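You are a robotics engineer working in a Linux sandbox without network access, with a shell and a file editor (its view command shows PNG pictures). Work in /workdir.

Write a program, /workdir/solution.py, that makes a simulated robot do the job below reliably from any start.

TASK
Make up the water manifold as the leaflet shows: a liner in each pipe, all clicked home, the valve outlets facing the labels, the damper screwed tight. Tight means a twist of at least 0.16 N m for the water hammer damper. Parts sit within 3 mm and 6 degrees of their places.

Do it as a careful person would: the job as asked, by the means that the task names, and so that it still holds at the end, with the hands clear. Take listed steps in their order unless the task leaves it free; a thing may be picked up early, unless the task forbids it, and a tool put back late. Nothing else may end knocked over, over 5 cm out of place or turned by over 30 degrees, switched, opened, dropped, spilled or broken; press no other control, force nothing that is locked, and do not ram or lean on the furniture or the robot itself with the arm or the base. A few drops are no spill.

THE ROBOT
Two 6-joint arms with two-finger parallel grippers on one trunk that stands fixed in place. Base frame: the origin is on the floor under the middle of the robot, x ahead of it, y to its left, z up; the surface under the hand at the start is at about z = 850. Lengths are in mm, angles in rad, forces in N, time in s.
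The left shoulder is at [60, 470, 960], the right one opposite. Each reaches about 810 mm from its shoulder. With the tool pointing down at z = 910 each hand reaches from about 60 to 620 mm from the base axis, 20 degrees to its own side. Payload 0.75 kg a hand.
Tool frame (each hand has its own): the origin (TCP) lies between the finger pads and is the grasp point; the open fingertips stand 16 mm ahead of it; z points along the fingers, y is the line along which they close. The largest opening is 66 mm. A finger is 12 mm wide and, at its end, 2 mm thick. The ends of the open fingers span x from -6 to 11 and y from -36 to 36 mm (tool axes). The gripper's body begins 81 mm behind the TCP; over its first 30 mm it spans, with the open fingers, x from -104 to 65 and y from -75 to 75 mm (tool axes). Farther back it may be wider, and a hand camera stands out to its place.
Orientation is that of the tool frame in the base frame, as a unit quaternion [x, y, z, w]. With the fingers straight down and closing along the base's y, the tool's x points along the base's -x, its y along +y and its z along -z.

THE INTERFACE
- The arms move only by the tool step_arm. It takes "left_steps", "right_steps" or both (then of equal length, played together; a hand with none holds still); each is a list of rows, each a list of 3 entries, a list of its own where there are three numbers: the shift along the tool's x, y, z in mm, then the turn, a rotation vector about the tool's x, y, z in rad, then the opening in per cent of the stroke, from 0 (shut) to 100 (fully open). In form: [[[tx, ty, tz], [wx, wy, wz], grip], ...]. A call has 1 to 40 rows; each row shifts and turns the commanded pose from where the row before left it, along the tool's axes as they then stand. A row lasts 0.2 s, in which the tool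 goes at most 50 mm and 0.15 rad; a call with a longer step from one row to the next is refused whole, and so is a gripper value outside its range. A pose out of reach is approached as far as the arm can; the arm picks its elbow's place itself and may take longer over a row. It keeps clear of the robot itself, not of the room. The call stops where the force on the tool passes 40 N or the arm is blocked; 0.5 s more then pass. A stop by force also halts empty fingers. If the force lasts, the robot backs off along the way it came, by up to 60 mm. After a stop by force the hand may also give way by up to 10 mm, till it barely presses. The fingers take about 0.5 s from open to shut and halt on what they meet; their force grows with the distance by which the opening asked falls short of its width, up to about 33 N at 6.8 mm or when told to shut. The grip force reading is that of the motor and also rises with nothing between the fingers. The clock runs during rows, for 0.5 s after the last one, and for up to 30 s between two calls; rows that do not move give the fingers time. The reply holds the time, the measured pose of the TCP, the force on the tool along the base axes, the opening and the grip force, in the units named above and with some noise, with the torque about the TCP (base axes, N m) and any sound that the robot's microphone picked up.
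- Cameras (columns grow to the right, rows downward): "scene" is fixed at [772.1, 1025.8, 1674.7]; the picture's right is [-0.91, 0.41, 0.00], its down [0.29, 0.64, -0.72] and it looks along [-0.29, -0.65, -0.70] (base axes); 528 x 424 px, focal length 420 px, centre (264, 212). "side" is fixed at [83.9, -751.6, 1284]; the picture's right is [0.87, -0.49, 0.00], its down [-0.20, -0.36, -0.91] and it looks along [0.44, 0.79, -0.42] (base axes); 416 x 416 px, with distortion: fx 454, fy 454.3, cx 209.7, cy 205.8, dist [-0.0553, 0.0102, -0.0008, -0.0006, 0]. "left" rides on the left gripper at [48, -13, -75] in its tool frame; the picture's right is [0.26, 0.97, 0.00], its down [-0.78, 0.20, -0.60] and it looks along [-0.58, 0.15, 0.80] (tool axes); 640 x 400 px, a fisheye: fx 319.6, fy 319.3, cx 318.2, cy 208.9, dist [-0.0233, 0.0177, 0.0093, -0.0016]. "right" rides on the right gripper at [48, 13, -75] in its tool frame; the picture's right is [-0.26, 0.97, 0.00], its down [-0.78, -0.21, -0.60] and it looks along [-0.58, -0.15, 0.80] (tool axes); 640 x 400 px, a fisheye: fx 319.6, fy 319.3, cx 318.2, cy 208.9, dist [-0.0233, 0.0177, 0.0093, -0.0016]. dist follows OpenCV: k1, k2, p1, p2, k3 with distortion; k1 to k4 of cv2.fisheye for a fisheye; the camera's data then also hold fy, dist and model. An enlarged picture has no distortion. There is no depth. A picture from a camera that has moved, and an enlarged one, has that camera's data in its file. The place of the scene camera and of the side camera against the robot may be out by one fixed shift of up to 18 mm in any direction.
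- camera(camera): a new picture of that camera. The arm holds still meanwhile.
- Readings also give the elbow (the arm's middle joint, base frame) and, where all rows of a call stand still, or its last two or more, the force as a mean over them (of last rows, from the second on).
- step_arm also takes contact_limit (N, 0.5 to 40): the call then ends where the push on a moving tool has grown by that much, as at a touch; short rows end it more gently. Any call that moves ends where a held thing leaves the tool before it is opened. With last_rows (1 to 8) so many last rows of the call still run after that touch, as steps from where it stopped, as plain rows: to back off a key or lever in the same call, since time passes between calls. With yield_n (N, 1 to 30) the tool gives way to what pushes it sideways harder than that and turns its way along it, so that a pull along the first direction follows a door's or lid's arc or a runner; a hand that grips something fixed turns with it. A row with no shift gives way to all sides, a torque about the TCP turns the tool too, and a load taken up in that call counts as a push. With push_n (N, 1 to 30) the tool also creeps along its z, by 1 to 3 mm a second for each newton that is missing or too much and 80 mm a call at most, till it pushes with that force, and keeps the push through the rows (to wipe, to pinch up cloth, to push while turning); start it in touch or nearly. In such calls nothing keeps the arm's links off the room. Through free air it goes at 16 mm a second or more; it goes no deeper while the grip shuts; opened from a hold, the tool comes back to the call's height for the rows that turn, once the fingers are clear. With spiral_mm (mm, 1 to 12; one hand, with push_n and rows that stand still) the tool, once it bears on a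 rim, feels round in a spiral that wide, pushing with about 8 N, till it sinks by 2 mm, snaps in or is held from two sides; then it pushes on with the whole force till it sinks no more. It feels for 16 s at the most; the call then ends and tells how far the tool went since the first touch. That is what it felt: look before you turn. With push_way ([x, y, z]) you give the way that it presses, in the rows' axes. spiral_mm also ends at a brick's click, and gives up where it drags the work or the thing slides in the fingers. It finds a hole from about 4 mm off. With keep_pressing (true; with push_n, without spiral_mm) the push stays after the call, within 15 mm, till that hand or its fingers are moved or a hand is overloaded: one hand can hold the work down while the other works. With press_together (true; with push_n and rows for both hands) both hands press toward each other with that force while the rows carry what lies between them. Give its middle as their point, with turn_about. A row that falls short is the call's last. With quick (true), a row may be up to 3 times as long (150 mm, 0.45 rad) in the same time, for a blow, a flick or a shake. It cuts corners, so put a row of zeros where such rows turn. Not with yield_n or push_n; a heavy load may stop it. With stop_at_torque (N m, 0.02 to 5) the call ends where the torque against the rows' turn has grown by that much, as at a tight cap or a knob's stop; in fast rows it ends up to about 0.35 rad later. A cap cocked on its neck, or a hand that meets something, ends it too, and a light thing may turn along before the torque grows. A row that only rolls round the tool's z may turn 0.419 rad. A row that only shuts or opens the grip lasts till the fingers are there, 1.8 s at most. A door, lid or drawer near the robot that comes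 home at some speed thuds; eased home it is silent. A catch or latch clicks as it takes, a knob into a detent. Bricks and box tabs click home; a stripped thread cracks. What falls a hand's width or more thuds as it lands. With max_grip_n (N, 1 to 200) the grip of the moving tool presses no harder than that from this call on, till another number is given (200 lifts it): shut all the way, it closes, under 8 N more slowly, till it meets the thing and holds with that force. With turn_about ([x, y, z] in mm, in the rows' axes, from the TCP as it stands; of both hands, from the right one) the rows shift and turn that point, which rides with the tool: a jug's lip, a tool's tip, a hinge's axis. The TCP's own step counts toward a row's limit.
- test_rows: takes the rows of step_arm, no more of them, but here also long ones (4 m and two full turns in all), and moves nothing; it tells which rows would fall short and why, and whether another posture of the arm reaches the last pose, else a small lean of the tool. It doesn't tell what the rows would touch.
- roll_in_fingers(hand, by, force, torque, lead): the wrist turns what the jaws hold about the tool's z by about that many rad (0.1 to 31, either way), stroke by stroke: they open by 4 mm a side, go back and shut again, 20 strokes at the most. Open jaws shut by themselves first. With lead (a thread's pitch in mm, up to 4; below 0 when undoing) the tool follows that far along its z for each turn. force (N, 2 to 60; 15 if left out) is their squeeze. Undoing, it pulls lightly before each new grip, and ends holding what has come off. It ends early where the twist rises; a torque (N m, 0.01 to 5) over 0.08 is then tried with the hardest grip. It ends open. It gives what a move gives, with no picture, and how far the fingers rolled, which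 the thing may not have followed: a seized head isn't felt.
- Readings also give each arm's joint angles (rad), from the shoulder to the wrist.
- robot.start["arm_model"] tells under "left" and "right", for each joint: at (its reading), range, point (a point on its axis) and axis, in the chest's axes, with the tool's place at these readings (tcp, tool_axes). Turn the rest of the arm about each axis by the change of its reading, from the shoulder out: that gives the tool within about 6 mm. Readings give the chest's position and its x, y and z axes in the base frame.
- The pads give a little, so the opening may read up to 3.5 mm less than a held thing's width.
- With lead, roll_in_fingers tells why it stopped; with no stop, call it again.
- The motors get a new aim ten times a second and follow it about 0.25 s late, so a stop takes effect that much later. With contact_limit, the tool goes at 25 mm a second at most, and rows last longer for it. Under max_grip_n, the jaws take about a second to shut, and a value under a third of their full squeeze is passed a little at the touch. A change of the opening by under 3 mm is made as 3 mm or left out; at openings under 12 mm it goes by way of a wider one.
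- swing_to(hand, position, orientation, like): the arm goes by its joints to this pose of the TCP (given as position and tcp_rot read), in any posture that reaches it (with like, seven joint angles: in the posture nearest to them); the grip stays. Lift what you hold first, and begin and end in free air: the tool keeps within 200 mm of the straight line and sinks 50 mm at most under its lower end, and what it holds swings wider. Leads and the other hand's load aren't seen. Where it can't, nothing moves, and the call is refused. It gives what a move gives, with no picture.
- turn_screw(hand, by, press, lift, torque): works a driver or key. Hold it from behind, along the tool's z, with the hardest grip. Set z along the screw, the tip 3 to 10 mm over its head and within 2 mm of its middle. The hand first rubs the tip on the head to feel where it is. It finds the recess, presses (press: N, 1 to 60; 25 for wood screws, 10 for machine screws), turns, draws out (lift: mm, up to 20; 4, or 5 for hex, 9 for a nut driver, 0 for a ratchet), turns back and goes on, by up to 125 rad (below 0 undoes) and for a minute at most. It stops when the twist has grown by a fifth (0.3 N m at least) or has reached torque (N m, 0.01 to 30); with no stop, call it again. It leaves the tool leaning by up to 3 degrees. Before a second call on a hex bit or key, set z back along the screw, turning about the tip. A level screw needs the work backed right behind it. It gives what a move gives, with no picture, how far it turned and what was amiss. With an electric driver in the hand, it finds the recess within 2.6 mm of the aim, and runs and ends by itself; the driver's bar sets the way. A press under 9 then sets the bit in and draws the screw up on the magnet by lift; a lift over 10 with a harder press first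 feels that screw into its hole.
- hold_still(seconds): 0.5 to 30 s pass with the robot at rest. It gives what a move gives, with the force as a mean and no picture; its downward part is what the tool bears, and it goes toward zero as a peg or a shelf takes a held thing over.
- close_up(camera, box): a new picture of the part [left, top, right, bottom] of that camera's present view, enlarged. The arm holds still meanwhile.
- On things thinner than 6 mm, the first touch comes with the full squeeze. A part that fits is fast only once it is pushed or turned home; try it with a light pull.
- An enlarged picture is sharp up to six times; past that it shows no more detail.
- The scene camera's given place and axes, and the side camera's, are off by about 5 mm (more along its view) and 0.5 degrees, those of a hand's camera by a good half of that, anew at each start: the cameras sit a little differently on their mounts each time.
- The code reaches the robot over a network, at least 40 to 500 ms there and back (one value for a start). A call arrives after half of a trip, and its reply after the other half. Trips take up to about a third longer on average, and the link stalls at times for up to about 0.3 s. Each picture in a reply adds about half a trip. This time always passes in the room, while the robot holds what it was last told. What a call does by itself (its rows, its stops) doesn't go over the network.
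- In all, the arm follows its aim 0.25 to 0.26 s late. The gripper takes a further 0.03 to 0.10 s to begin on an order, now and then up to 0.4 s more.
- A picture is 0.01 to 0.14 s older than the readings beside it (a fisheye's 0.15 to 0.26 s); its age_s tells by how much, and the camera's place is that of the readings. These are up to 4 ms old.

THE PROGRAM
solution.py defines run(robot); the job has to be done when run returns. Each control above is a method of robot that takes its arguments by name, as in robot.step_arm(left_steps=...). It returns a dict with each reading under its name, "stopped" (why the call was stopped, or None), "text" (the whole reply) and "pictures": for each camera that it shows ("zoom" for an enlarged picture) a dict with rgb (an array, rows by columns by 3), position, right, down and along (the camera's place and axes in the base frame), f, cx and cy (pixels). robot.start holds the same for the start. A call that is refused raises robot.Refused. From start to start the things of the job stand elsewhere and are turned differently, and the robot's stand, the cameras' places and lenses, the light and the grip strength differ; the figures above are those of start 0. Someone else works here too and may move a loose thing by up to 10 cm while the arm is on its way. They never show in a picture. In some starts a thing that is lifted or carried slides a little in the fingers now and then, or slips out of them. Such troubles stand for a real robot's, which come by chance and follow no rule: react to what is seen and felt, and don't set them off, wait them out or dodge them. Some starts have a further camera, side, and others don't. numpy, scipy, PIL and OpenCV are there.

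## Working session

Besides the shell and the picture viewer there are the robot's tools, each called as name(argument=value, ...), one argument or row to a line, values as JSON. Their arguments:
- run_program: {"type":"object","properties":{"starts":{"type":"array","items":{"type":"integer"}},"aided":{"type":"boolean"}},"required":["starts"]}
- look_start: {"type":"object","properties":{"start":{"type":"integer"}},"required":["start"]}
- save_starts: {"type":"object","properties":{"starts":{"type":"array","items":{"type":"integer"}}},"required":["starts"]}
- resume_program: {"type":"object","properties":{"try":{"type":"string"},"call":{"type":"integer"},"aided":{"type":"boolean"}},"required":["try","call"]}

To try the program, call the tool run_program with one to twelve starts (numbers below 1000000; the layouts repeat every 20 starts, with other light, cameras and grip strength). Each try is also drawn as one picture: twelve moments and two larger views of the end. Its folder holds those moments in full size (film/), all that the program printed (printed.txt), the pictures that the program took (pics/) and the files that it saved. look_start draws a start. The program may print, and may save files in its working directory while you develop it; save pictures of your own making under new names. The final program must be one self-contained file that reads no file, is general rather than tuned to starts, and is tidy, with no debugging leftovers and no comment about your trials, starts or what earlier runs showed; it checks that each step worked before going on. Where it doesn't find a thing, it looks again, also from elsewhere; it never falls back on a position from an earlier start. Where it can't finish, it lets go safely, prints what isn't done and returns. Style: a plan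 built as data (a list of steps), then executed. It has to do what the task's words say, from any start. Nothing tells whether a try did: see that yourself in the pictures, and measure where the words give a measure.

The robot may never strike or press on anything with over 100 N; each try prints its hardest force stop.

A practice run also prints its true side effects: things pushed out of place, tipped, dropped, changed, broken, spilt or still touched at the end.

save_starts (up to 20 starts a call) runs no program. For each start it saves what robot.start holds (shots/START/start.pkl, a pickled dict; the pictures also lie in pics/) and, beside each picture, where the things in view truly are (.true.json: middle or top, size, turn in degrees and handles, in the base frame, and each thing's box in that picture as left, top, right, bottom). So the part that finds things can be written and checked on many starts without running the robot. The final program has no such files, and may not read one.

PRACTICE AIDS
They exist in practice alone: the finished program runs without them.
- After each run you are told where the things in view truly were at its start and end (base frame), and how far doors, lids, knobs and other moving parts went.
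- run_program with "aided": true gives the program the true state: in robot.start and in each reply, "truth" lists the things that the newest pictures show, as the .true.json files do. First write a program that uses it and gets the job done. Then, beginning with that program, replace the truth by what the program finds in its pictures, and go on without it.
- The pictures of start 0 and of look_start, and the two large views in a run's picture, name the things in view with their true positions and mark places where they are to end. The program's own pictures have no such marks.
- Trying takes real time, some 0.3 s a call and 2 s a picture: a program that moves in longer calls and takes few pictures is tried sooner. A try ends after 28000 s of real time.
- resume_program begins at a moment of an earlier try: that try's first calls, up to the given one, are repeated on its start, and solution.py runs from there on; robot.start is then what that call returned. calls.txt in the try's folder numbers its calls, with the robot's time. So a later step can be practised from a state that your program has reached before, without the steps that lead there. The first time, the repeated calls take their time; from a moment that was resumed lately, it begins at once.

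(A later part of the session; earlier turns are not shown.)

```bash
cd /workdir/src && cat e_arm.py f_calibration.py h_workshop.py
```

```text
# ---------------------------------------------------------------- one arm

STROKE = 66.0
STILL = np.zeros(6)
TOUCH = 13.0        # a push that grows by this much is a touch, not the joints' friction
STIFFNESS = vec(43, 265, 227, 10, 37, 10) * 1000    # of the soft joints, N mm a radian


class Arm:
    """An arm with its camera. Poses are true ones: the readings corrected by the calibration."""

    def __init__(self, robot, side, readings):
        self.robot, self.side, self.readings = robot, side, readings
        self.chain = Chain(robot.start, side)
        self.handed = -np.sign(self.chain.axes[5] @ self.chain.tool[:3, 2])     # the last joint's sense, counterclockwise
        self.offsets = np.zeros(6)      # true joint angles less the read ones
        self.twist = np.zeros(6)        # true seat of the camera against the told one
        self.lens = robot.start["pictures"][side]
        self.seat = inverse(self.told) @ View(self.lens).told
        self.grip = 100.0               # the opening asked for, in per cent
        self.wood = None                # tone of the bench in this camera
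        self.held = None
        self.held_width = 0.0
        self.snaps = 0                  # heard so far while this arm moved

    def read(self, name):
        return self.readings[f"{self.side}_{name}"]

    def call(self, control, **arguments):
        try:
            reply = getattr(self.robot, control)(**arguments)
        except self.robot.Refused as refusal:
            raise Trouble(f"the {self.side} arm refused: {refusal}") from refusal
        self.readings.update({k: v for k, v in reply.items() if k != "pictures"})
        self.snaps += any(line.startswith("heard") and "snap" in line for line in reply["text"].splitlines())
        return reply

    @property
    def told(self):
        return frame(Rotation.from_quat(self.read("tcp_rot")).as_matrix(), self.read("position"))

    @property
    def told_joints(self):
        return np.array(self.read("joint angles"))[Chain.JOINTS]

    @property
    def joints(self):
        return self.told_joints + self.offsets

    @property
    def wound(self):
        """How far the last joint stands counterclockwise of its middle, seen along the fingers."""
        return self.handed * self.joints[5]

    @property
    def pose(self):
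        return self.correction(self.told_joints) @ self.told

    @property
    def opening(self):
        return self.read("opening")

    @property
    def push(self):
        """The upward force on the tool, the joints' friction included."""
        return self.read("contact_force")[2]

    @property
    def mount(self):
        return self.seat @ from_twist(self.twist)

    def still_holds(self):
        return self.opening > 0.55 * self.held_width

    def load_points(self):
        return [] if self.held is None else [carry(self.held.seat, self.held.shape.skin[0][::7])]

    def points_at(self, joints, body):
        """Where the body's points (tool axes) and the forearm would be at these joint angles."""
        pose, _, points = self.chain.links(joints)
        forearm = np.linspace(points[2], points[4], 12)[:, None] + 40 * np.array([X, -X, Y, -Y, -Z])
        return np.vstack([carry(pose, body), forearm.reshape(-1, 3)])

    def correction(self, told_joints):
        return self.chain.pose(told_joints + self.offsets) @ inverse(self.chain.pose(told_joints))

    def reach(self, goal):
        """Joint angles for the goal with the elbow up and the wrist bent, clear of the joints' ends, or None."""
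        joints = self.chain.guess(goal)
        if joints is None or not self.comfortable(joints):
            return None
        return joints

    def comfortable(self, joints):
        inside = np.all((joints > self.chain.low + 0.12) & (joints < self.chain.high - 0.12))
        return bool(inside and joints[2] > 0.42 and joints[4] > 0.22)

    def strain(self, joints):
        """A cost for postures in which the arm is stretched or its wrist is far from the middle of its range."""
        return (0.25 * abs(joints[4] - 1.2) + 0.1 * abs(joints[3]) + 0.05 * abs(joints[5]) + max(0, abs(joints[5]) - 2.6)
                + 1.5 * max(0, 0.85 - joints[2]) + max(0, 0.5 - joints[4]))

    def ladder(self, joints, height):
        """Joint angles straight up from the given ones, 18 mm apart; at the end of its reach the hand leans out."""
        pose, rungs, lean = self.chain.pose(joints), [joints], 0.0
        across = unit(np.cross(pose[:3, 3] - self.chain.points[1], Z))
        while len(rungs) * 18 < height + 18 and lean < 45 * DEG:
            goal = frame(turn(across * lean) @ pose[:3, :3], pose[:3, 3] + Z * min(18 * len(rungs), height))
            higher = self.chain.solve(goal, rungs[-1])
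            if higher is None or higher[2] < min(0.42, joints[2]):
                lean += 3 * DEG
            elif higher[4] < 0.1:
                break
            else:
                rungs.append(higher)
        return rungs

    # -- pictures

    def lens_view(self, tool=None):
        """The wide view's geometry with the tool at the given pose."""
        view = View(self.lens, (self.pose if tool is None else tool) @ self.mount)
        view.hand = (view.pose @ inverse(self.mount), self.opening)
        return view

    def place_view(self, view):
        view.pose = self.correction(view.joints) @ view.told @ from_twist(self.twist)
        view.hand = (view.pose @ inverse(self.mount), view.opening)
        return view

    def picture(self, points=None, border=0.0):
        """A wide picture, or an enlarged one of the given points and border mm around them."""
        if points is None:
            picture = self.call("camera", camera=self.side)["pictures"][self.side]
        else:
            lens = self.lens_view()
            pixels = lens.project(points)
            border = max(border * lens.scale_at(np.mean(points, 0)), 24 - np.ptp(pixels, axis=0).max() / 2)
            low = np.clip(pixels.min(0) - border, 0, lens.size - 40)
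            high = np.clip(pixels.max(0) + border, low + 40, lens.size)
            picture = self.call("close_up", camera=self.side, box=[int(v) for v in (*low, *high)])["pictures"]["zoom"]
        view = View(picture)
        view.arm, view.joints, view.opening = self, self.told_joints, self.opening
        return self.place_view(view)

    # -- motion

    def play(self, rows, **options):
        """Send rows (twists of the tool); the reply of the last call made."""
        steps = []
        for row in rows:
            count = 1 + int(max(norm(row[3:]) / 49, norm(row[:3]) / (0.149 if row[[0, 1, 3, 4, 5]].any() else 0.4)))
            steps += [[(row[3:] / count).tolist(), (row[:3] / count).tolist(), self.grip]] * count
        for first in range(0, len(steps), 40):
            reply = self.call("step_arm", **{f"{self.side}_steps": steps[first:first + 40]}, **options)
            if reply["stopped"]:
                break
        return reply

    def rows_through(self, waypoints, speed):
        """Rows that take the arm by its joints through the waypoints, starting and ending gently."""
        here, joints = self.told, self.told_joints
        error = here @ inverse(self.chain.pose(joints))
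        path = [joints] + [w - self.offsets for w in waypoints]
        dense = np.vstack([np.linspace(a, b, 2 + int(np.abs(b - a).max() / 0.02))[:-1] for a, b in zip(path, path[1:])] + [path[-1]])
        poses = [error @ self.chain.pose(q) for q in dense]
        steps = np.array([to_twist(inverse(a) @ b) for a, b in zip(poses, poses[1:])])
        effort = np.maximum(np.linalg.norm(steps[:, 3:], axis=1) / speed, np.linalg.norm(steps[:, :3], axis=1) / 0.135)
        along = np.r_[0, np.cumsum(effort + 1e-9)]
        count = math.ceil(along[-1] + (1 if along[-1] > 1 else 0))
        shares = np.r_[0.5, np.ones(count - 2), 0.5] if count > 2 else np.ones(count)
        marks = np.cumsum(shares) / shares.sum() * along[-1]
        stops = [here] + [error @ self.chain.pose([np.interp(m, along, column) for column in dense.T]) for m in marks]
        return [to_twist(inverse(a) @ b) for a, b in zip(stops, stops[1:])]

    def follow(self, waypoints, speed):
        """Go through what should be free air."""
        if waypoints and self.play(self.rows_through(waypoints, speed) + [STILL])["stopped"]:
            raise Trouble(f"the {self.side} hand was stopped on its way")

    def line_to(self, goal):
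        """Waypoints along the straight line to the goal."""
        start, joints, waypoints = self.pose, self.joints, []
        for share in np.linspace(0, 1, 2 + int(norm(goal[:3, 3] - start[:3, 3]) / 12))[1:]:
            joints = self.chain.solve(blend(start, goal, share), joints)
            if joints is None:
                raise Trouble(f"the {self.side} hand does not reach that far")
            waypoints.append(joints)
        return waypoints

    def glide(self, goal, speed=25.0):
        self.follow(self.line_to(goal), speed)

    def rise(self, height, speed=20.0):
        self.follow(self.ladder(self.joints, height)[1:], speed)

    def miss(self, goal):
        return to_twist(inverse(self.pose) @ goal)

    def settle(self, goal, tolerance=1.0, tries=4):
        """Make up for what the soft joints fall short of the goal, without bearing down on anything."""
        for _ in range(tries):
            row = self.miss(shifted(goal, Z * max(0, self.pose[2, 3] - goal[2, 3]) * (self.push > 9)))
            if norm(row[3:]) < tolerance and norm(row[:3]) < 0.8 * DEG:
                break
            if self.play([row / max(1, norm(row[3:]) / 10)])["stopped"]:
                raise Trouble(f"the {self.side} hand was stopped")

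    def approach(self, goal):
        """Go to the goal slowly enough to stop at a touch; whether it was reached."""
        for limit in TOUCH + vec(0, 3, 6):
            if not self.play(self.rows_through(self.line_to(goal), 8) + [STILL], contact_limit=limit)["stopped"]:
                break
            note("touch", self.miss(goal)[3:], self.read("contact_force"), self.read("torque"))
        self.settle(goal, tries=6)
        return self.miss(goal)[5] < 3.5

    def give(self, point, force):
        """The row by which the joints give way to that force at the point: it adds the force without leaning aside."""
        pose, axes, points = self.chain.links(self.joints)
        return to_twist(inverse(pose) @ self.chain.pose(self.joints + np.cross(axes, point - points) @ force / STIFFNESS))

    def relax(self, tip, force=-1.0):
        """Press down with the tip (tool axes) by no more than about that force."""
        if self.push > force + 4:
            self.play([self.give(carry(self.pose, tip), Z * (self.push - force))])

    def aim_opening(self, width):
        self.grip = float(np.clip(100 * width / STROKE, 0, 100))

    def set_opening(self, width):
        self.aim_opening(width)
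        self.play([STILL])


# ---------------------------------------------------------------- calibration

BENCH = 850.0       # about; the calibration finds the level


class Calibration:
    """Finds the manifold's pose and each arm's joint and camera errors from views of the manifold."""

    SPREAD = np.r_[[2 * DEG] * 6, [0.3 * DEG] * 3, [2.5] * 3]

    def __init__(self, arms, manifold):
        self.arms, self.manifold, self.sightings = arms, manifold, []

    def add(self, view, fit):
        camera = inverse(fit.pose) @ view.pose
        lever = adjoint(camera)
        noise = 2 * np.linalg.inv(fit.information + spread(10, 50)) + lever @ np.linalg.inv(spread(0.08, 0.2)) @ lever.T
        seat = inverse(view.arm.chain.pose(view.joints)) @ view.told
        self.sightings.append((view, camera, np.linalg.cholesky(np.linalg.inv(noise)).T, seat))
        self.solve()

    def solve(self):
        def unpack(x):
            errors = dict(zip(self.arms, x[4:].reshape(-1, 12) * self.SPREAD))
            return frame(turn(Z * x[3] * DEG), x[:3]), errors

        def misses(x):
            manifold, errors = unpack(x)
            rows = [x[4:], [(x[2] - BENCH) / 3]]
            for view, camera, weight, seat in self.sightings:
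                error = errors[view.arm]
                expected = view.arm.chain.pose(view.joints + error[:6]) @ seat @ from_twist(error[6:])
                rows.append(weight @ to_twist(camera @ inverse(expected) @ manifold))
            return np.concatenate(rows)

        first = np.concatenate([self.manifold[:3, 3], [heading(self.manifold[:3, 0]) / DEG]]
                               + [np.r_[arm.offsets, arm.twist] / self.SPREAD for arm in self.arms])
        self.manifold, errors = unpack(least_squares(misses, first, loss="soft_l1", f_scale=2, ftol=1e-4).x)
        for arm in self.arms:
            arm.offsets, arm.twist = errors[arm][:6], errors[arm][6:]


# ---------------------------------------------------------------- the workshop: what is where, and how to move in it

PARKS = {"left": frame(DOWN, (270, 260, 1150)), "right": frame(DOWN, (270, -400, 1150))}
SIGHT = {"left": unit(vec(-0.25, 0.05, 1)), "right": unit(vec(-0.25, -0.05, 1))}    # clear of the fingers, tool axes


class Workshop:
    def __init__(self, robot):
        readings = {k: v for k, v in robot.start.items() if k != "pictures"}
        self.left, self.right = self.arms = [Arm(robot, side, readings) for side in ("left", "right")]
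        self.level = BENCH
        self.fitter = self.left                         # the arm that fits the part that is next
        self.manifold = self.rack = self.leaflet = None
        self.things = []
        self.stacks = {port: [] for port in PORTS}      # what has been put on each port, from the bottom up
        self.lost = []                                  # things that were not found again where they had been
        self.touched = Relief(BENCH + 5)                # where a finger has met something unseen
        self.clutter = Relief(BENCH)                    # what may stand on the bench besides the known things
        self.clutter.heights[:] = BENCH + 140
        self.clutter.add_slab(np.array([(190, 380), (900, 380), (900, 900), (190, 900)]), BENCH + 270)

    def other(self, arm):
        return self.right if arm is self.left else self.left

    def arm_for(self, spot):
        return self.left if spot[1] > -40 else self.right

    def loose(self, kind):
        return [thing for thing in self.things if thing.kind == kind and thing.place is None and thing.holder is None]

    def move_manifold(self, pose):
        self.manifold = pose
        for thing in itertools.chain(*self.stacks.values()):
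            thing.pose = pose @ thing.place

    def lose(self, thing):
        """Forget a thing that is no longer where it was."""
        if thing.holder is not None:
            thing.pose, thing.holder.held = thing.holder.pose @ thing.seat, None
        self.lost.append(thing)
        for things in (self.things, *self.stacks.values()):
            if thing in things:
                things.remove(thing)

    def screens(self, but=()):
        """The fixtures and fitted parts, which hide what is behind them."""
        screens = [(block, self.manifold) for block in MANIFOLD.blocks]
        screens += [(LEAFLET, self.leaflet)] if self.leaflet is not None else []
        screens += [(block, self.rack) for block in RACK.blocks if self.rack is not None]
        return screens + self.stack_screens(but)

    def stack_screens(self, but=()):
        return [(thing.shape, thing.pose) for thing in itertools.chain(*self.stacks.values()) if thing not in but]

    def relief(self, but=()):
        """What is known to stand on the bench."""
        relief = Relief(self.level)
        for fixture, pose in ((MANIFOLD, self.manifold), (RACK, self.rack), (LEAFLET, self.leaflet)):
            for block in fixture.blocks if pose is not None and fixture not in but else ():
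                relief.add_block(block, pose)
        for thing in self.things:
            if thing.holder is None and thing not in but:
                relief.add_points(thing.points)
        return relief

    def airspace(self):
        """What a travelling hand stays above."""
        return self.relief().merged(self.clutter).merged(Relief(self.level + 40))

    def crowding(self, but=()):
        """A function that gives a cost for how near the points of a hand come to things."""
        known = self.relief(but)
        zones = [(known.grown(margin, margin / 2), weight) for margin, weight in ((14, 0.3), (9, 1), (5, 2.5), (2, 12))]
        zones += [(self.clutter.grown(margin, margin / 2), weight) for margin, weight in ((8, 0.5), (2, 1.5))]
        zones += [(self.touched.grown(margin), weight) for margin, weight in ((6, 1), (2, 2), (0, 4))]
        return lambda points: sum(weight * math.log1p(zone.hits(points)) / 2 for zone, weight in zones)

    # -- moving

    def route(self, arm, goal, relief):
        """Waypoints up and across to a place over the goal, and from there down to it."""
        body = np.vstack([hand_points(arm.opening), hand_points(arm.grip * STROKE / 100), *arm.load_points()])
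        up, down = arm.ladder(arm.joints, 252), arm.ladder(goal, 252)
        for margin in (24, 12, 4):
            grown = relief.grown(margin)
            free = [[i for i, joints in enumerate(rungs) if grown.gap(arm.points_at(joints, body)) > margin] for rungs in (up, down)]
            for first, last in sorted(itertools.product(*free), key=sum):
                across = np.linspace(up[first], down[last], 3 + int(np.abs(up[first] - down[last]).max() / 0.04))
                if all(grown.gap(arm.points_at(joints, body)) > margin - 3 for joints in across[1:-1]):
                    return up[1:first + 1] + [down[last]], down[:last][::-1]
        raise Trouble(f"no free way for the {arm.side} hand")

    def travel(self, arm, goal, relief=None):
        """Take the arm to these joint angles through free air."""
        if goal is None:
            raise Trouble(f"the {arm.side} hand does not reach that far")
        for waypoints in self.route(arm, goal, relief or self.airspace()):
            arm.follow(waypoints, 45.0 if arm.held is None else 32.0)

    def park(self, arm):
        self.travel(arm, arm.reach(PARKS[arm.side]))

    def make_room(self, arm):
        """Move the other arm out of this one's way."""
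        other = self.other(arm)
        if (other.pose[1, 3] - PARKS[other.side][1, 3]) * np.sign(PARKS[other.side][1, 3]) < -30:
            self.park(other)

    def viewpoints(self, arm, target, distance, leans, rolls, asides=(0,)):
        """Joint angles, clear of everything, from which the camera sees the target past the fingers."""
        relief, found = self.airspace().grown(16), []
        body = np.vstack([hand_points(STROKE), *arm.load_points()])
        outward = turn(Z * heading(target - arm.chain.points[1]))
        for lean, aside, roll in itertools.product(leans, asides, rolls):
            rotation = outward @ turn(X * aside * DEG) @ turn(-Y * lean * DEG) @ turn(Z * roll * DEG) @ DOWN
            joints = arm.reach(frame(rotation, target - rotation @ (SIGHT[arm.side] * distance + arm.mount[:3, 3])))
            if joints is not None and relief.gap(arm.points_at(joints, body)) > 20:
                found.append(joints)
        return found

    def face(self, arm, target, distance, dislike=lambda sight: angle(sight, -Z), asides=(0,)):
        """Bring the camera to about that distance from the target, along the line of sight that is least disliked."""
        def cost(joints):
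            return dislike(arm.chain.pose(joints)[:3, :3] @ SIGHT[arm.side]) + 0.25 * np.abs(joints - arm.joints).max()

        self.make_room(arm)
        for stretch in (1, 1.25, 1.6):
            choices = self.viewpoints(arm, target, distance * stretch, range(-14, 60, 12), (0, -35, 35, -70, 70), asides)
            if choices:
                return self.travel(arm, min(choices, key=cost))
        raise Trouble("no place to look from")
```

```bash
cd /workdir/src && cat g_finding.py
```

```text
# ---------------------------------------------------------------- finding things in pictures

MANIFOLD, RACK, LEAFLET = Manifold(), Rack(), Leaflet()
FRONT_EDGE = 190.0      # the bench begins about here


def wood_tone(views):
    """The tone of the bench's wood: the commonest warm colour among the brighter pixels."""
    tones = np.vstack([view.tones(2)[::3, ::3].reshape(-1, 3) for view in views])
    tones = tones[tones[:, 0] > np.percentile(tones[:, 0], 45)]
    tone = np.median(tones, axis=0)
    for width in (0.4, 0.25, 0.15):
        tone = np.median(tones[np.linalg.norm((tones - tone)[:, 1:], axis=1) < width], axis=0)
    return tone


def patches(mask, least):
    """The pixels (column, row) of each connected patch of at least that many."""
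    count, labels, stats, _ = cv2.connectedComponentsWithStats(mask.astype(np.uint8))
    return [np.argwhere(labels == i)[:, ::-1] for i in range(1, count) if stats[i, cv2.CC_STAT_AREA] >= least]


def colour_mask(view, material):
    """Where the picture has the hue of a strongly coloured material."""
    hue, expected = (view.tones(1) - view.arm.wood)[..., 1:], MATERIALS[material][0][1:]
    along = hue @ unit(expected)
    return (along > 0.4 * norm(expected)) & (along > 0.9 * np.linalg.norm(hue, axis=-1))


def closed(image, size):
    """The image with its dark gaps of under that many pixels filled."""
    size = 2 * int(size / 2) + 1
    return cv2.morphologyEx(image.astype(np.float32), cv2.MORPH_CLOSE, cv2.getStructuringElement(cv2.MORPH_ELLIPSE, (size, size)))


def find_manifold(view):
    """The best fit of the manifold to any blue and green patch that lie as its first two labels do."""
    level = BENCH + LABEL_AT[2]
    scale = view.scale_at(view.on_level(view.size / 2, level))
    blues, greens = ([view.on_level(patch, level).mean(0)
                      for patch in patches(closed(colour_mask(view, colour), 14 * scale), 100 * scale ** 2)]
                     for colour in ("blue", "green"))
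    best = Fit(None)
    for blue, green in itertools.product(blues, greens):
        if abs(norm(blue - green) - PORT_PITCH) < 18:
            rotation = turn(Z * (heading(blue - green) - math.pi / 2))
            pose = frame(rotation, (blue + green) / 2 - rotation @ (LABEL_AT + Y * 1.5 * PORT_PITCH))
            for stretch in (-10, 0, 10):
                fit = fit_edges([view], MANIFOLD, shifted(pose, unit(view.eye - green) * stretch), spread(3, 15), 0, 4)
                best = fit if fit.support * fit.count > best.support * best.count else best
    return best


# The ways in which a part may rest: (tilt of its axis from upright, turn about its axis) in degrees.
RESTS = {"damper": [(90, 0), (0, 0)], "short pipe": [(90, 0)], "long pipe": [(90, 0)],
         "pipe stub": [(90, 0), (0, 0)], "liner": [(0, 0), (86, 0), (180, 0)], "stop end": [(90, 0), (0, 0), (180, 0)],
         "valve": [(90, 86), (90, -86), (0, 0), (90, 180)],
         **{f"{colour} wheel": [(0, 0), (180, 0), (90, 0), (52, 0)] for colour in ("blue", "green", "yellow")}}
LOOKS = ["white", "grey", "steel", "mirror", "dark", "brass", "red", "blue", "green", "yellow"]


def likeness_maps(view, scale):
    """For each of LOOKS, how much each pixel resembles that material."""
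    light, hue, wood = view.tones()[..., 0], view.tones()[..., 1:], view.arm.wood[1:]
    dark = np.clip((cv2.blur(light, (int(16 * scale),) * 2) - light) / 0.4, 0, 1)
    vivid = np.linalg.norm(hue, axis=-1)
    neutral = np.clip(1.8 - 2.2 * (hue @ wood) / (wood @ wood), 0, 1) * np.clip(2 - vivid / 0.35, 0, 1)
    maps = {"white": neutral * (1 - dark), "grey": neutral, "steel": neutral, "mirror": neutral, "dark": dark * (0.4 + 0.6 * neutral)}
    for name in LOOKS[len(maps):]:
        expected = MATERIALS[name][0][1:] + WOOD_HUE
        match = np.clip((hue @ unit(expected) / (vivid + 1e-6) - 0.8) / 0.13, 0, 1)
        maps[name] = match * np.clip((hue - wood) @ unit(expected - wood) / norm(expected - wood) * 3 - 0.5, 0, 1)
    return np.array([maps[name] for name in LOOKS], np.float32)


def probes(shape, pose, eye):
    """Points at which to read likeness maps, which map for each, and weights that add up to 1 for a match."""
    points, normals, names = shape.skin
    eye = carry(inverse(pose), eye)
    sight = unit(eye - points)
    facing = (normals * sight).sum(1)
    mirrors_bench = np.isin(names, ("steel", "mirror")) & ((2 * facing[:, None] * normals - sight) @ pose[2, :3] < 0.25)
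    front = np.flatnonzero((facing > 0.4) & ~mirrors_bench)
    front = front[::1 + len(front) // 250]
    front = front[~shape.hides(points[front] + 0.1 * normals[front], eye)]
    rows = []
    for name in np.unique(names[front]):
        some = front[names[front] == name]
        share = facing[some].sum() ** 0.6
        some = some[np.linspace(0, len(some) - 1, min(len(some), 6 + 30 * len(some) // len(front))).astype(int)]
        rows += [(*point, LOOKS.index(name), share / len(some)) for point in points[some]]
    rows = np.array(rows)
    rows[:, 4] /= rows[:, 4].sum()
    around = circle(np.zeros(3), 1, 12) @ turn_onto(Z, unit(eye - shape.middle)).T
    hull = points[::5][np.argmax(points[::5] @ around.T, axis=0)] + 3 * around
    sides = np.linalg.norm(np.diff(hull, axis=0, append=hull[:1]), axis=1)
    along = np.cumsum(sides) - sides
    border = np.array([np.interp(np.arange(24) * sides.sum() / 24, along, column, period=sides.sum()) for column in hull.T]).T
    own = LOOKS.index("grey" if shape.colour == "white" else shape.colour)
    rows = np.vstack([rows, np.c_[border, np.tile((own, -1 / 24), (24, 1))]])
    return carry(pose, rows[:, :3]), rows[:, 3].astype(int), rows[:, 4]


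def likeness(view, maps, probe, shifts):
    """How well the picture's colours match the probes under each shift."""
    points, looks, weights = probe
    pixels = np.clip(np.rint(view.project(points + np.asarray(shifts)[:, None])), 0, view.size - 1).astype(int)
    return maps[looks, pixels[..., 1], pixels[..., 0]] @ weights


def resting(shape, tilt, spin, yaw, spot):
    """The pose of a shape that rests with its middle over the spot."""
    rotation = turn(Z * yaw * DEG) @ turn(Y * tilt * DEG) @ turn(Z * spin * DEG)
    lowest = (shape.skin[0] @ rotation[2]).min()
    return frame(rotation, spot - np.r_[(rotation @ shape.middle)[:2], lowest])


def showing(kind, pose):
    """The shape of a part as far as it can be counted on to show: a standing pipe's foot is in a hole."""
    return SHAPES[kind].above(24) if "pipe" in kind and pose[2, 2] > 0.9 else SHAPES[kind]


@dataclass(eq=False)
class Sighting:
    kind: str
    pose: np.ndarray
    view: View
    colour: float
    support: float = 0.0

    def __post_init__(self):
        self.shape = showing(self.kind, self.pose)
        self.height = self.middle[2]

    @property
    def quality(self):
        return self.colour * self.support

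    @property
    def middle(self):
        return carry(self.pose, self.shape.middle)

    def lifted(self, lift):
        """Where its middle is if it rests that much higher than the bench."""
        ray = self.middle - self.view.eye
        return self.view.eye + ray * (self.height + lift - self.view.eye[2]) / ray[2]

    def belongs_to(self, thing):
        """Whether that thing takes up much of this sighting's place in the picture."""
        if norm(np.cross(thing.middle - self.view.eye, unit(self.middle - self.view.eye))) > 130:
            return False
        back, eye = inverse(thing.pose), self.view.eye
        beyond = eye + 2 * (carry(self.pose, self.shape.skin[0][::23]) - eye)
        return thing.shape.hides(carry(back, beyond), carry(back, eye)).mean() > 0.3


@dataclass(eq=False)
class Thing:
    kind: str
    pose: np.ndarray
    quality: float = 1.0
    holder: object = None       # the arm that has it
    seat: np.ndarray = None     # its pose in that arm's tool frame
    place: np.ndarray = None    # its pose on the manifold once it has been put there
    fast: bool = False          # it was heard to snap or felt to be tight, or needs neither
    failures: int = 0           # with the present grip, or at its present spot
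    tried: list = field(default_factory=list)       # turns of the hand that these failures came with

    @property
    def shape(self):
        return SHAPES[self.kind]

    @property
    def middle(self):
        return carry(self.pose, self.shape.middle)

    @property
    def points(self):
        return carry(self.pose, self.shape.skin[0])

    def start_afresh(self):
        self.failures, self.tried = 0, []

    def tried_before(self, rotation):
        return sum(np.trace(rotation.T @ other) > 2.97 for other in self.tried)


def colour_matches(view, maps, scale, kind, level):
    """Resting poses at which the picture has the colours of that kind of part, best first."""
    shape, found = SHAPES[kind], []
    stride, size = max(1, round(scale * shape.radius / 4.5)), int(scale * shape.radius) + 1
    own, wide = (cv2.blur(maps[LOOKS.index(shape.colour)], (k * size, k * size)) for k in (1, 5))
    pixels = np.argwhere(((own > 0.3) & (own > wide + 0.12))[::stride, ::stride])[:, ::-1] * stride
    for tilt, spin in RESTS[kind] if len(pixels) else ():
        rest = resting(shape, tilt, spin, 0, Z * level)
        shown = showing(kind, rest)
        height = carry(rest, shown.middle)[2]
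        spots = view.on_level(pixels, height)
        spots = spots[view.sees(spots) & (spots[:, 0] > FRONT_EDGE)] - Z * (height - level)
        turned = tilt % 180 or kind == "valve"
        squares = np.floor(spots[:, :2] / (200 if turned else 40))
        for square in np.unique(squares, axis=0):
            some = spots[(squares == square).all(1)]
            for yaw in range(0, 360, 15 if shape.length > 40 else 20) if turned else [0]:
                pose = resting(shape, tilt, spin, yaw, some.mean(0))
                scores = likeness(view, maps, probes(shown, pose, view.eye), some - some.mean(0))
                found += [(scores[i], shifted(pose, some[i] - some.mean(0)))
                          for i in np.argsort(-scores)[:25] if scores[i] > 0.45]
    kept = []
    for score, pose in sorted(found, key=lambda match: -match[0]):
        near = [k for k in kept if norm(carry(k.pose, shape.middle) - carry(pose, shape.middle)) < 2.5 * shape.radius]
        if all(np.trace(k.pose[:3, :3].T @ pose[:3, :3]) < 2.3 and k.colour < score + 0.15 for k in near):
            kept.append(Sighting(kind, pose, view, score))
    return kept[:12]


def bore_matches(view, kind, level):
    """Upright poses of a pipe whose open top lies on a round dark patch of the bore's size."""
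    top = level + SHAPES[kind].length
    scale, light = view.scale_at(view.on_level(view.size / 2, top)), view.tones()[..., 0]
    for patch in patches(closed(light, 14 * scale) - light > 0.5, 40 * scale ** 2):
        spots = view.on_level(patch, top)
        widths = 4 * np.sqrt(np.abs(np.linalg.eigvalsh(np.cov(spots[:, :2].T))))
        if np.all(np.abs(widths - 11.6) < 2.2) and view.sees(spots.mean(0)[None])[0]:
            yield Sighting(kind, frame(None, spots.mean(0) - Z * SHAPES[kind].length), view, 0.9)


def refined(sighting):
    """The sighting with its pose fitted to the picture's edges."""
    prior = spread((1, 1, 8), (5, 5, 3), frame(sighting.pose[:3, :3].T, sighting.shape.middle))
    fit = fit_part(sighting.view, sighting.shape, sighting.pose, prior, 3, tries=6 * (sighting.kind == "damper"))
    sighting.pose, sighting.support = fit.pose, fit.support
    return sighting


def sight_parts(view, kinds, level):
    """What looks like a part of these kinds in the picture, by colours and then by edges."""
    scale = view.scale_at(view.on_level(view.size / 2, level))
    maps, sightings = likeness_maps(view, scale), []
    for kind in kinds:
        for sighting in map(refined, colour_matches(view, maps, scale, kind, level)):
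            points, _, weights = probe = probes(sighting.shape, sighting.pose, view.eye)
            sighting.colour = likeness(view, maps, probe, [np.zeros(3)])[0]
            if sighting.quality > 0.28 and view.sees(points[weights > 0]).mean() > 0.8:
                sightings.append(sighting)
        if SHAPES[kind].colour == "grey":       # upright, a grey pipe takes on the colour of the wood around it
            sightings += [s for s in map(refined, bore_matches(view, kind, level)) if s.support > 0.55]
    return sightings


def agreed(sightings, known):
    """The things that pictures from two directions agree on, and the sightings that nothing accounts for."""
    pairs = []
    for a, b in itertools.combinations(sorted(sightings, key=lambda s: -s.quality), 2):
        if a.kind != b.kind or norm(a.middle - b.middle) > 25 or abs(a.pose[2, 2] - b.pose[2, 2]) > 0.2:
            continue
        if angle(a.middle - a.view.eye, b.middle - b.view.eye) < 7 * DEG or a.pose[:3, 2] @ b.pose[:3, 2] < 0.85:
            continue
        lifts = (RACK.FLOOR,) if a.shape.sunk > 0 else (0, RACK.FLOOR, MANIFOLD.board.high[2])
        lift = min(lifts, key=lambda h: norm(a.lifted(h) - b.lifted(h)) + 0.2 * h)
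        if norm(a.lifted(lift) - b.lifted(lift)) < (4.5 if a.view.arm is b.view.arm else 7):
            pose = shifted(a.pose, (a.lifted(lift) + b.lifted(lift)) / 2 - a.middle)
            pairs.append((a, b, Thing(a.kind, pose, (a.quality + b.quality) / 2)))
    things = []
    for a, b, thing in sorted(pairs, key=lambda pair: -pair[2].quality):
        if thing.quality > 0.38 and not any(s.belongs_to(other) for s in (a, b) for other in known + things):
            things.append(thing)
    return things, [s for s in sightings if not any(s.belongs_to(other) for other in known + things)]


def low_relief(views, level):
    """Low things on the bench, from the height at which the pictures' patterns agree best."""
    relief = Relief(level)
    shape, heights, agreement = relief.heights.shape, np.arange(0, 61, 4.0), []
    patterns = []
    for view in views:
        scale, light = view.scale_at(view.on_level(view.size / 2, level)), view.tones()[..., 0]
        band = cv2.GaussianBlur(light, (0, 0), 1.2 * scale) - cv2.GaussianBlur(light, (0, 0), 4 * scale)
        band /= np.sqrt(cv2.GaussianBlur(band ** 2, (0, 0), 5 * scale) + 0.008 ** 2)
        patterns.append(np.dstack([band, band ** 2, np.ones_like(band)]) * view.past_fingers()[..., None])
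    for height in heights:
        total = np.zeros(shape + (3,), np.float32)
        for view, pattern in zip(views, patterns):
            corners = (view.size * [(0, 0), (1, 0), (1, 1), (0, 1)]).astype(np.float32)
            cells = (view.on_level(corners, level + height)[:, :2] - Relief.CORNER) / Relief.CELL
            total += cv2.warpPerspective(pattern, cv2.getPerspectiveTransform(corners, cells[:, ::-1].astype(np.float32)), shape[::-1])
        summed, squared, count = np.moveaxis(total, 2, 0)
        shared, most = (cv2.GaussianBlur(part * (count > 1.9), (0, 0), 2) for part in (summed ** 2 - squared, (count - 1) * squared))
        agreement.append(shared / (most + 0.3))
    agreement = np.array(agreement)
    best = agreement.max(0)
    raised = (best > 0.6) & (best > agreement[:2].max(0) + 0.2)
    for patch in patches(cv2.morphologyEx(raised.astype(np.uint8), cv2.MORPH_OPEN, np.ones((2, 2))), 24):
        cells = tuple(patch.T[::-1])
        relief.heights[cells] += heights[agreement[(..., *cells)].argmax(0)]
    return relief


def find_rack(views, feet):
    """The best fit of the rack under any two standing pipes that are a hole apart."""
    fits = [Fit(None)]
    for (first, second), hole in itertools.product(itertools.permutations(feet, 2), RACK.HOLES[:-1]):
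        if abs(norm(second - first) - norm(RACK.HOLES[1] - RACK.HOLES[0])) < 7:
            rotation = turn(Z * (heading(second - first) - math.pi / 2))
            pose = frame(rotation, first - Z * RACK.FLOOR - rotation @ hole)
            view = min(views, key=lambda view: norm(view.project(carry(pose, RACK.middle)) - view.size / 2))
            fits.append(fit_edges([view], RACK, pose, spread((0.5, 0.5, 3), (3, 3, 1)), 5, 3))
    return best_fit(fits) if len(fits) > 1 else fits[0]


def find_leaflet(views, corners):
    """The best fit of the leaflet's stand with its corner near any of the given ones."""
    points, _, outwards, _ = (part[::4] for part in LEAFLET.edges(None))
    whites, guesses = [], []
    for view in views:
        light = view.tones()[..., 0]
        white = likeness_maps(view, 1)[LOOKS.index("grey")] * (light > np.percentile(light, 92) - 0.7)
        whites.append(np.pad(np.where(view.past_fingers(), white, np.nan), 1, constant_values=np.nan))
    for yaw in np.arange(-30, 31, 3) * DEG:
        scores = 0
        for view, white in zip(views, whites):
            inner, outer = (np.clip(np.rint(view.project(corners[:, None] + (points + side * outwards) @ turn(Z * yaw).T)) + 1,
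                                    0, view.size + 1).astype(int) for side in (-7, 7))
            scores += np.nansum(white[inner[..., 1], inner[..., 0]] - white[outer[..., 1], outer[..., 0]], axis=1)
        guesses.append((scores.max(), frame(turn(Z * yaw), corners[scores.argmax()])))
    fits = [fit_edges(views, LEAFLET, pose, spread((0.3, 0.3, 4), (8, 8, 1)), 0, 6)
            for _, pose in sorted(guesses, key=lambda guess: -guess[0])[:4]]
    return max(fits, key=lambda fit: fit.support)
```

```bash
cd /workdir/src && cat i_survey.py z_plan.py
```

```text
# ---------------------------------------------------------------- getting to know the bench

SURE = 0.56     # a thing of lower quality may be something else that resembles the part


def spot_manifold(shop):
    """Look from above till the manifold is found: the picture and the fit."""
    spots = [] if shop.manifold is None else [shop.manifold[:2, 3] + (0, 40)]
    for spot in spots + [(340, 180), (340, 60), (340, 300), (460, 180), (340, -120)]:
        spot = vec(*spot, BENCH)
        shop.face(shop.left, spot, 360)
        view = shop.left.picture(circle(spot, 170))
        if shop.left.wood is None:
            shop.left.wood = wood_tone([view])
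        fit = find_manifold(view)
        note("spot", view, fit)
        if fit.support > 0.5 and fit.count > 250:
            return view, fit
    raise Trouble("the manifold was not found")


def on_bench(pose, level):
    return frame(turn(Z * heading(pose[:3, 0])), np.r_[pose[:2, 3], level])


def calibrate(shop):
    """Find the manifold, and from it how both arms' readings err."""
    view, fit = spot_manifold(shop)
    calibration = Calibration(shop.arms, on_bench(fit.pose, BENCH))
    calibration.add(view, fit)
    for arm, count in ((shop.right, 7), (shop.left, 9)):
        shop.make_room(arm)
        sight_manifold(shop, arm, calibration, count)
    shop.manifold, shop.level = calibration.manifold, calibration.manifold[2, 3]


def sight_manifold(shop, arm, calibration, count):
    """Look at the manifold from postures that differ as much as they can."""
    choices = []
    for along, distance in itertools.product((-50, 50), (250, 330) if arm is shop.left else (260, 340, 420)):
        target = carry(calibration.manifold, (-20, along, 45))
        choices += [(joints, along) for joints in shop.viewpoints(
            arm, target, distance, (-15, 5, 25, 45), (0, -50, 50, -100, 100), (0, -25, 25))]
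    if not choices:
        raise Trouble(f"the {arm.side} hand cannot come near the manifold")
    weights, chosen = vec(2, 1.5, 1.5, 1, 1.5, 0.7), [min(choices, key=lambda c: norm(c[0] - arm.joints))]
    while len(chosen) < count:
        chosen.append(max(choices, key=lambda c: min(norm((c[0] - other[0]) * weights) for other in chosen)))
    seen = 0
    while chosen:
        joints, along = chosen.pop(int(np.argmin([np.abs(c[0] - arm.joints).max() for c in chosen])))
        shop.travel(arm, joints)
        corners = carry(calibration.manifold, [(x, along + y, z) for x, z in ((-55, 18), (12, 75)) for y in (-95, 95)])
        view = arm.picture(corners, 5 if seen else 25)
        reach, slack = (40, 4) if seen == 0 else (20, 3) if seen < 3 else (10, 2)
        fit = fit_edges([view], MANIFOLD, calibration.manifold, spread(slack * 0.6, reach * 0.6), reach, slack)
        note("sight", view, fit)
        if fit.support > 0.6 and fit.count > 150:
            calibration.add(view, fit)
            seen += 1
    if seen < 4:
        raise Trouble(f"the {arm.side} camera did not see the manifold well enough")


def scan(shop, spot, distance=380, radius=125, **options):
    """A picture of the bench around the spot, or None where no camera can be brought to see it."""
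    arm = shop.arm_for(spot)
    arm.aim_opening(STROKE)
    try:
        shop.face(arm, spot, distance, **options)
    except Trouble:
        return None
    view = arm.picture(circle(spot, radius))
    view.screens = shop.screens()
    note("tile", view, spot)
    return view


def bench_rows(shop):
    return np.arange(shop.manifold[1, 3] + 330, -500, -120)


def survey(shop, wanted):
    """Look the bench over for the leaflet's stand, the wanted parts (kind: count) and what else is in the way."""
    tiles, wide_views = [], []
    for arm in shop.arms:
        rows, views = [y for y in bench_rows(shop) if shop.arm_for((0, y)) is arm], []
        for column, x in enumerate((280, 400, 520)):
            for y in rows[::(-1) ** column]:
                views.append(scan(shop, vec(x, y, shop.level + 8)))
                if column < 2 and y > shop.manifold[1, 3] + 150:
                    wide_views.append(arm.picture())
        views = [view for view in views if view is not None]
        arm.wood = wood_tone(views)
        tiles += views
    corners = np.mgrid[190:420:6, 200:480:6, 0:1].reshape(3, -1).T + (0, shop.manifold[1, 3], shop.level)
    leaflet = find_leaflet(wide_views, corners)
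    note("leaflet", leaflet, leaflet.pose[:3, 3], wide_views[0])
    if leaflet.support > 0.45:
        shop.leaflet = on_bench(leaflet.pose, shop.level)
    for view in tiles:
        view.screens = shop.screens()
    shop.things, singles = agreed([s for view in tiles for s in sight_parts(view, wanted, shop.level)], [])
    rack = find_rack(tiles, [thing.pose[:3, 3] for thing in shop.things if "pipe" in thing.kind and stands(thing.pose)])
    note("rack", rack, rack.pose[:3, 3] if rack.count else None)
    if rack.support > 0.5:
        shop.rack = on_bench(rack.pose, shop.level)
    for kind, count in wanted.items():
        for sighting in sorted((s for s in singles if s.kind == kind), key=lambda s: -s.quality)[:count + 3]:
            qualities = sorted([thing.quality for thing in shop.loose(kind)] + [0.0] * count)
            if sighting.quality > qualities[-count] + 0.12:
                confirm(shop, sighting)
        for thing in sorted(shop.loose(kind), key=lambda thing: -thing.quality)[count:]:
            shop.things.remove(thing)
    note("things", *[f"{t.kind} {t.quality:.2f} {t.middle.round()} {angle(t.pose[:3, 2], Z) / DEG:.0f};" for t in shop.things])
    map_clutter(shop, tiles)


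def map_clutter(shop, tiles):
    """Replace the guess of what else stands on the bench by what the pictures show."""
    clutter = low_relief(tiles, shop.level)
    clutter.heights[shop.relief().grown(7).heights > shop.level + 1] = shop.level
    last = shop.manifold[1, 3] + (400 if shop.leaflet is not None else 290)
    clutter.add_slab(np.array([(-100, -570), (650, -570), (650, last), (-100, last)]), shop.level + 120, outside=True)
    if shop.leaflet is None:
        clutter.add_slab(np.array([(190, last), (900, last), (900, 900), (190, 900)]), shop.level + 270)
    shop.clutter = clutter


def confirm(shop, sighting):
    """Look at something that resembles a part from other sides and note it if the views agree; whether it surely is one."""
    if not FRONT_EDGE < sighting.middle[0] < 660 or any(sighting.belongs_to(thing) for thing in shop.things):
        return False
    sightings, sights = [sighting], [unit(sighting.middle - sighting.view.eye)]

    def dislike(sight):
        return angle(sight, -Z) + sum(3 * max(0, 20 * DEG - angle(sight, other)) for other in sights)

    for _ in range(2):
        view = scan(shop, sighting.middle, 300, 45 + sighting.shape.length / 2, dislike=dislike, asides=(0, -18, 18))
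        if view is None:
            return False
        sights.append(unit(sighting.middle - view.eye))
        sightings += sight_parts(view, [sighting.kind], shop.level)
        things, _ = agreed(sightings, shop.things)
        note("confirm", sighting.kind, sighting.middle, [s.quality for s in sightings], [t.middle for t in things])
        if things:
            things[0].quality -= 0.1 * sum(lost.quality < SURE and norm(lost.middle - things[0].middle) < 40 for lost in shop.lost)
            shop.things.append(things[0])
            return things[0].quality >= SURE
    return False


def search(shop, kind):
    """Look for a part of that kind, outward from where one was last seen."""
    places = [shop.manifold[:3, 3]] + [thing.middle for thing in shop.lost if thing.kind == kind and thing.quality >= SURE]
    centre = np.r_[places[-1][:2], shop.level + 8]
    centre[0] = max(centre[0], FRONT_EDGE + 60)
    grid = [vec(x, y, centre[2]) for x in (260, 380, 500, 600) for y in bench_rows(shop)]
    tried = []
    for spot in [centre] + sorted(grid, key=lambda spot: norm(spot - centre)):
        view = scan(shop, spot)
        sightings = [] if view is None else sight_parts(view, [kind], shop.level)
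        sightings = [s for s in sightings if s.quality > 0.34 and not any(s.belongs_to(thing) for thing in shop.things)]
        for sighting in sorted(sightings, key=lambda s: -s.quality)[:2]:
            if all(norm(sighting.middle - middle) > 15 or sighting.quality > quality + 0.1 for middle, quality in tried):
                tried.append((sighting.middle, sighting.quality))
                if confirm(shop, sighting):
                    return


def candidates(shop, kind):
    """The loose parts of that kind; a doubtful one only where a search brings no better."""
    if not any(thing.quality >= SURE for thing in shop.loose(kind)):
        search(shop, kind)
    if not shop.loose(kind):
        raise Lost(f"no {kind} was found")
    least = min(SURE, max(thing.quality for thing in shop.loose(kind)))
    return [thing for thing in shop.loose(kind) if thing.quality >= least]


# ---------------------------------------------------------------- the plan

@dataclass(frozen=True)
class Step:
    part: str
    port: str
    action: object = press_on
    remedy: object = push_home      # for a part that is in its place but not yet home

    def __str__(self):
        return f"{self.part} on the {self.port} port"


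# The leaflet's stages in their order; within a stage, in the order that leaves the hand most room.
PLAN = [
    Step("damper", "damper", screw_in, screw_home),
    Step("long pipe", "washer"),
    Step("short pipe", "sink"),
    Step("short pipe", "dishes"),
    Step("pipe stub", "spare"),
    Step("liner", "sink", drop_in),
    Step("liner", "washer", drop_in),
    Step("liner", "dishes", drop_in),
    Step("liner", "spare", drop_in),
    Step("stop end", "spare"),
    Step("valve", "sink"),
    Step("valve", "dishes"),
    Step("valve", "washer"),
    Step("blue wheel", "sink"),
    Step("yellow wheel", "dishes"),
    Step("green wheel", "washer"),
]
LAST_CHECK = list({step.port: step for step in PLAN}.values())      # the top part of each port, once more
ATTEMPTS = 12


def take_stock(shop):
    """After a trouble: let go of a part that is in its place, and find out whether any other is still held."""
    for arm in shop.arms:
        if arm.held is not None and arm.held.place is not None:
            leave_in_place(shop, arm)
        elif arm.held is not None:
            arm.play([STILL] * 3)
            if not arm.still_holds():
                shop.lose(arm.held)
                arm.set_opening(arm.held_width + SPARE)


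def carry_out(shop, step):
    """Do one step and check it, with new attempts after a trouble."""
    stack = shop.stacks[step.port]
    for _ in range(ATTEMPTS):
        try:
            take_stock(shop)
            choose_fitter(shop, step.port)
            if not stack or stack[-1].kind != step.part:
                step.action(shop, step.port, bring(shop, step.part))
            return check(shop, step)
        except Trouble as trouble:
            print(f"{step}: {trouble}")
            note("TROUBLE", str(step), str(trouble))
    raise Lost(f"{ATTEMPTS} attempts at the {step} failed")


def stand_down(shop):
    """Put down what is held and take the hands away."""
    for arm in shop.arms:
        try:
            take_stock(shop)
            if arm.held is not None:
                set_down(shop, arm)
            shop.park(arm)
        except (Trouble, Lost) as trouble:
            print(f"the {arm.side} hand could not be put away: {trouble}")


def run(robot):
    shop, todo = Workshop(robot), PLAN + LAST_CHECK
    try:
        calibrate(shop)
        survey(shop, Counter(step.part for step in PLAN))
        while todo:
            note("STEP", str(todo[0]), shop.left.readings["clock"], checkpoint(shop, len(PLAN + LAST_CHECK) - len(todo)))
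            carry_out(shop, todo[0])
            todo.pop(0)
    except (Trouble, Lost) as trouble:
        print(f"stopped: {trouble}")
    stand_down(shop)
    print("not done: " + "; ".join(map(str, todo[:-len(LAST_CHECK)] or todo[:1])) if todo else "all steps are done")
```

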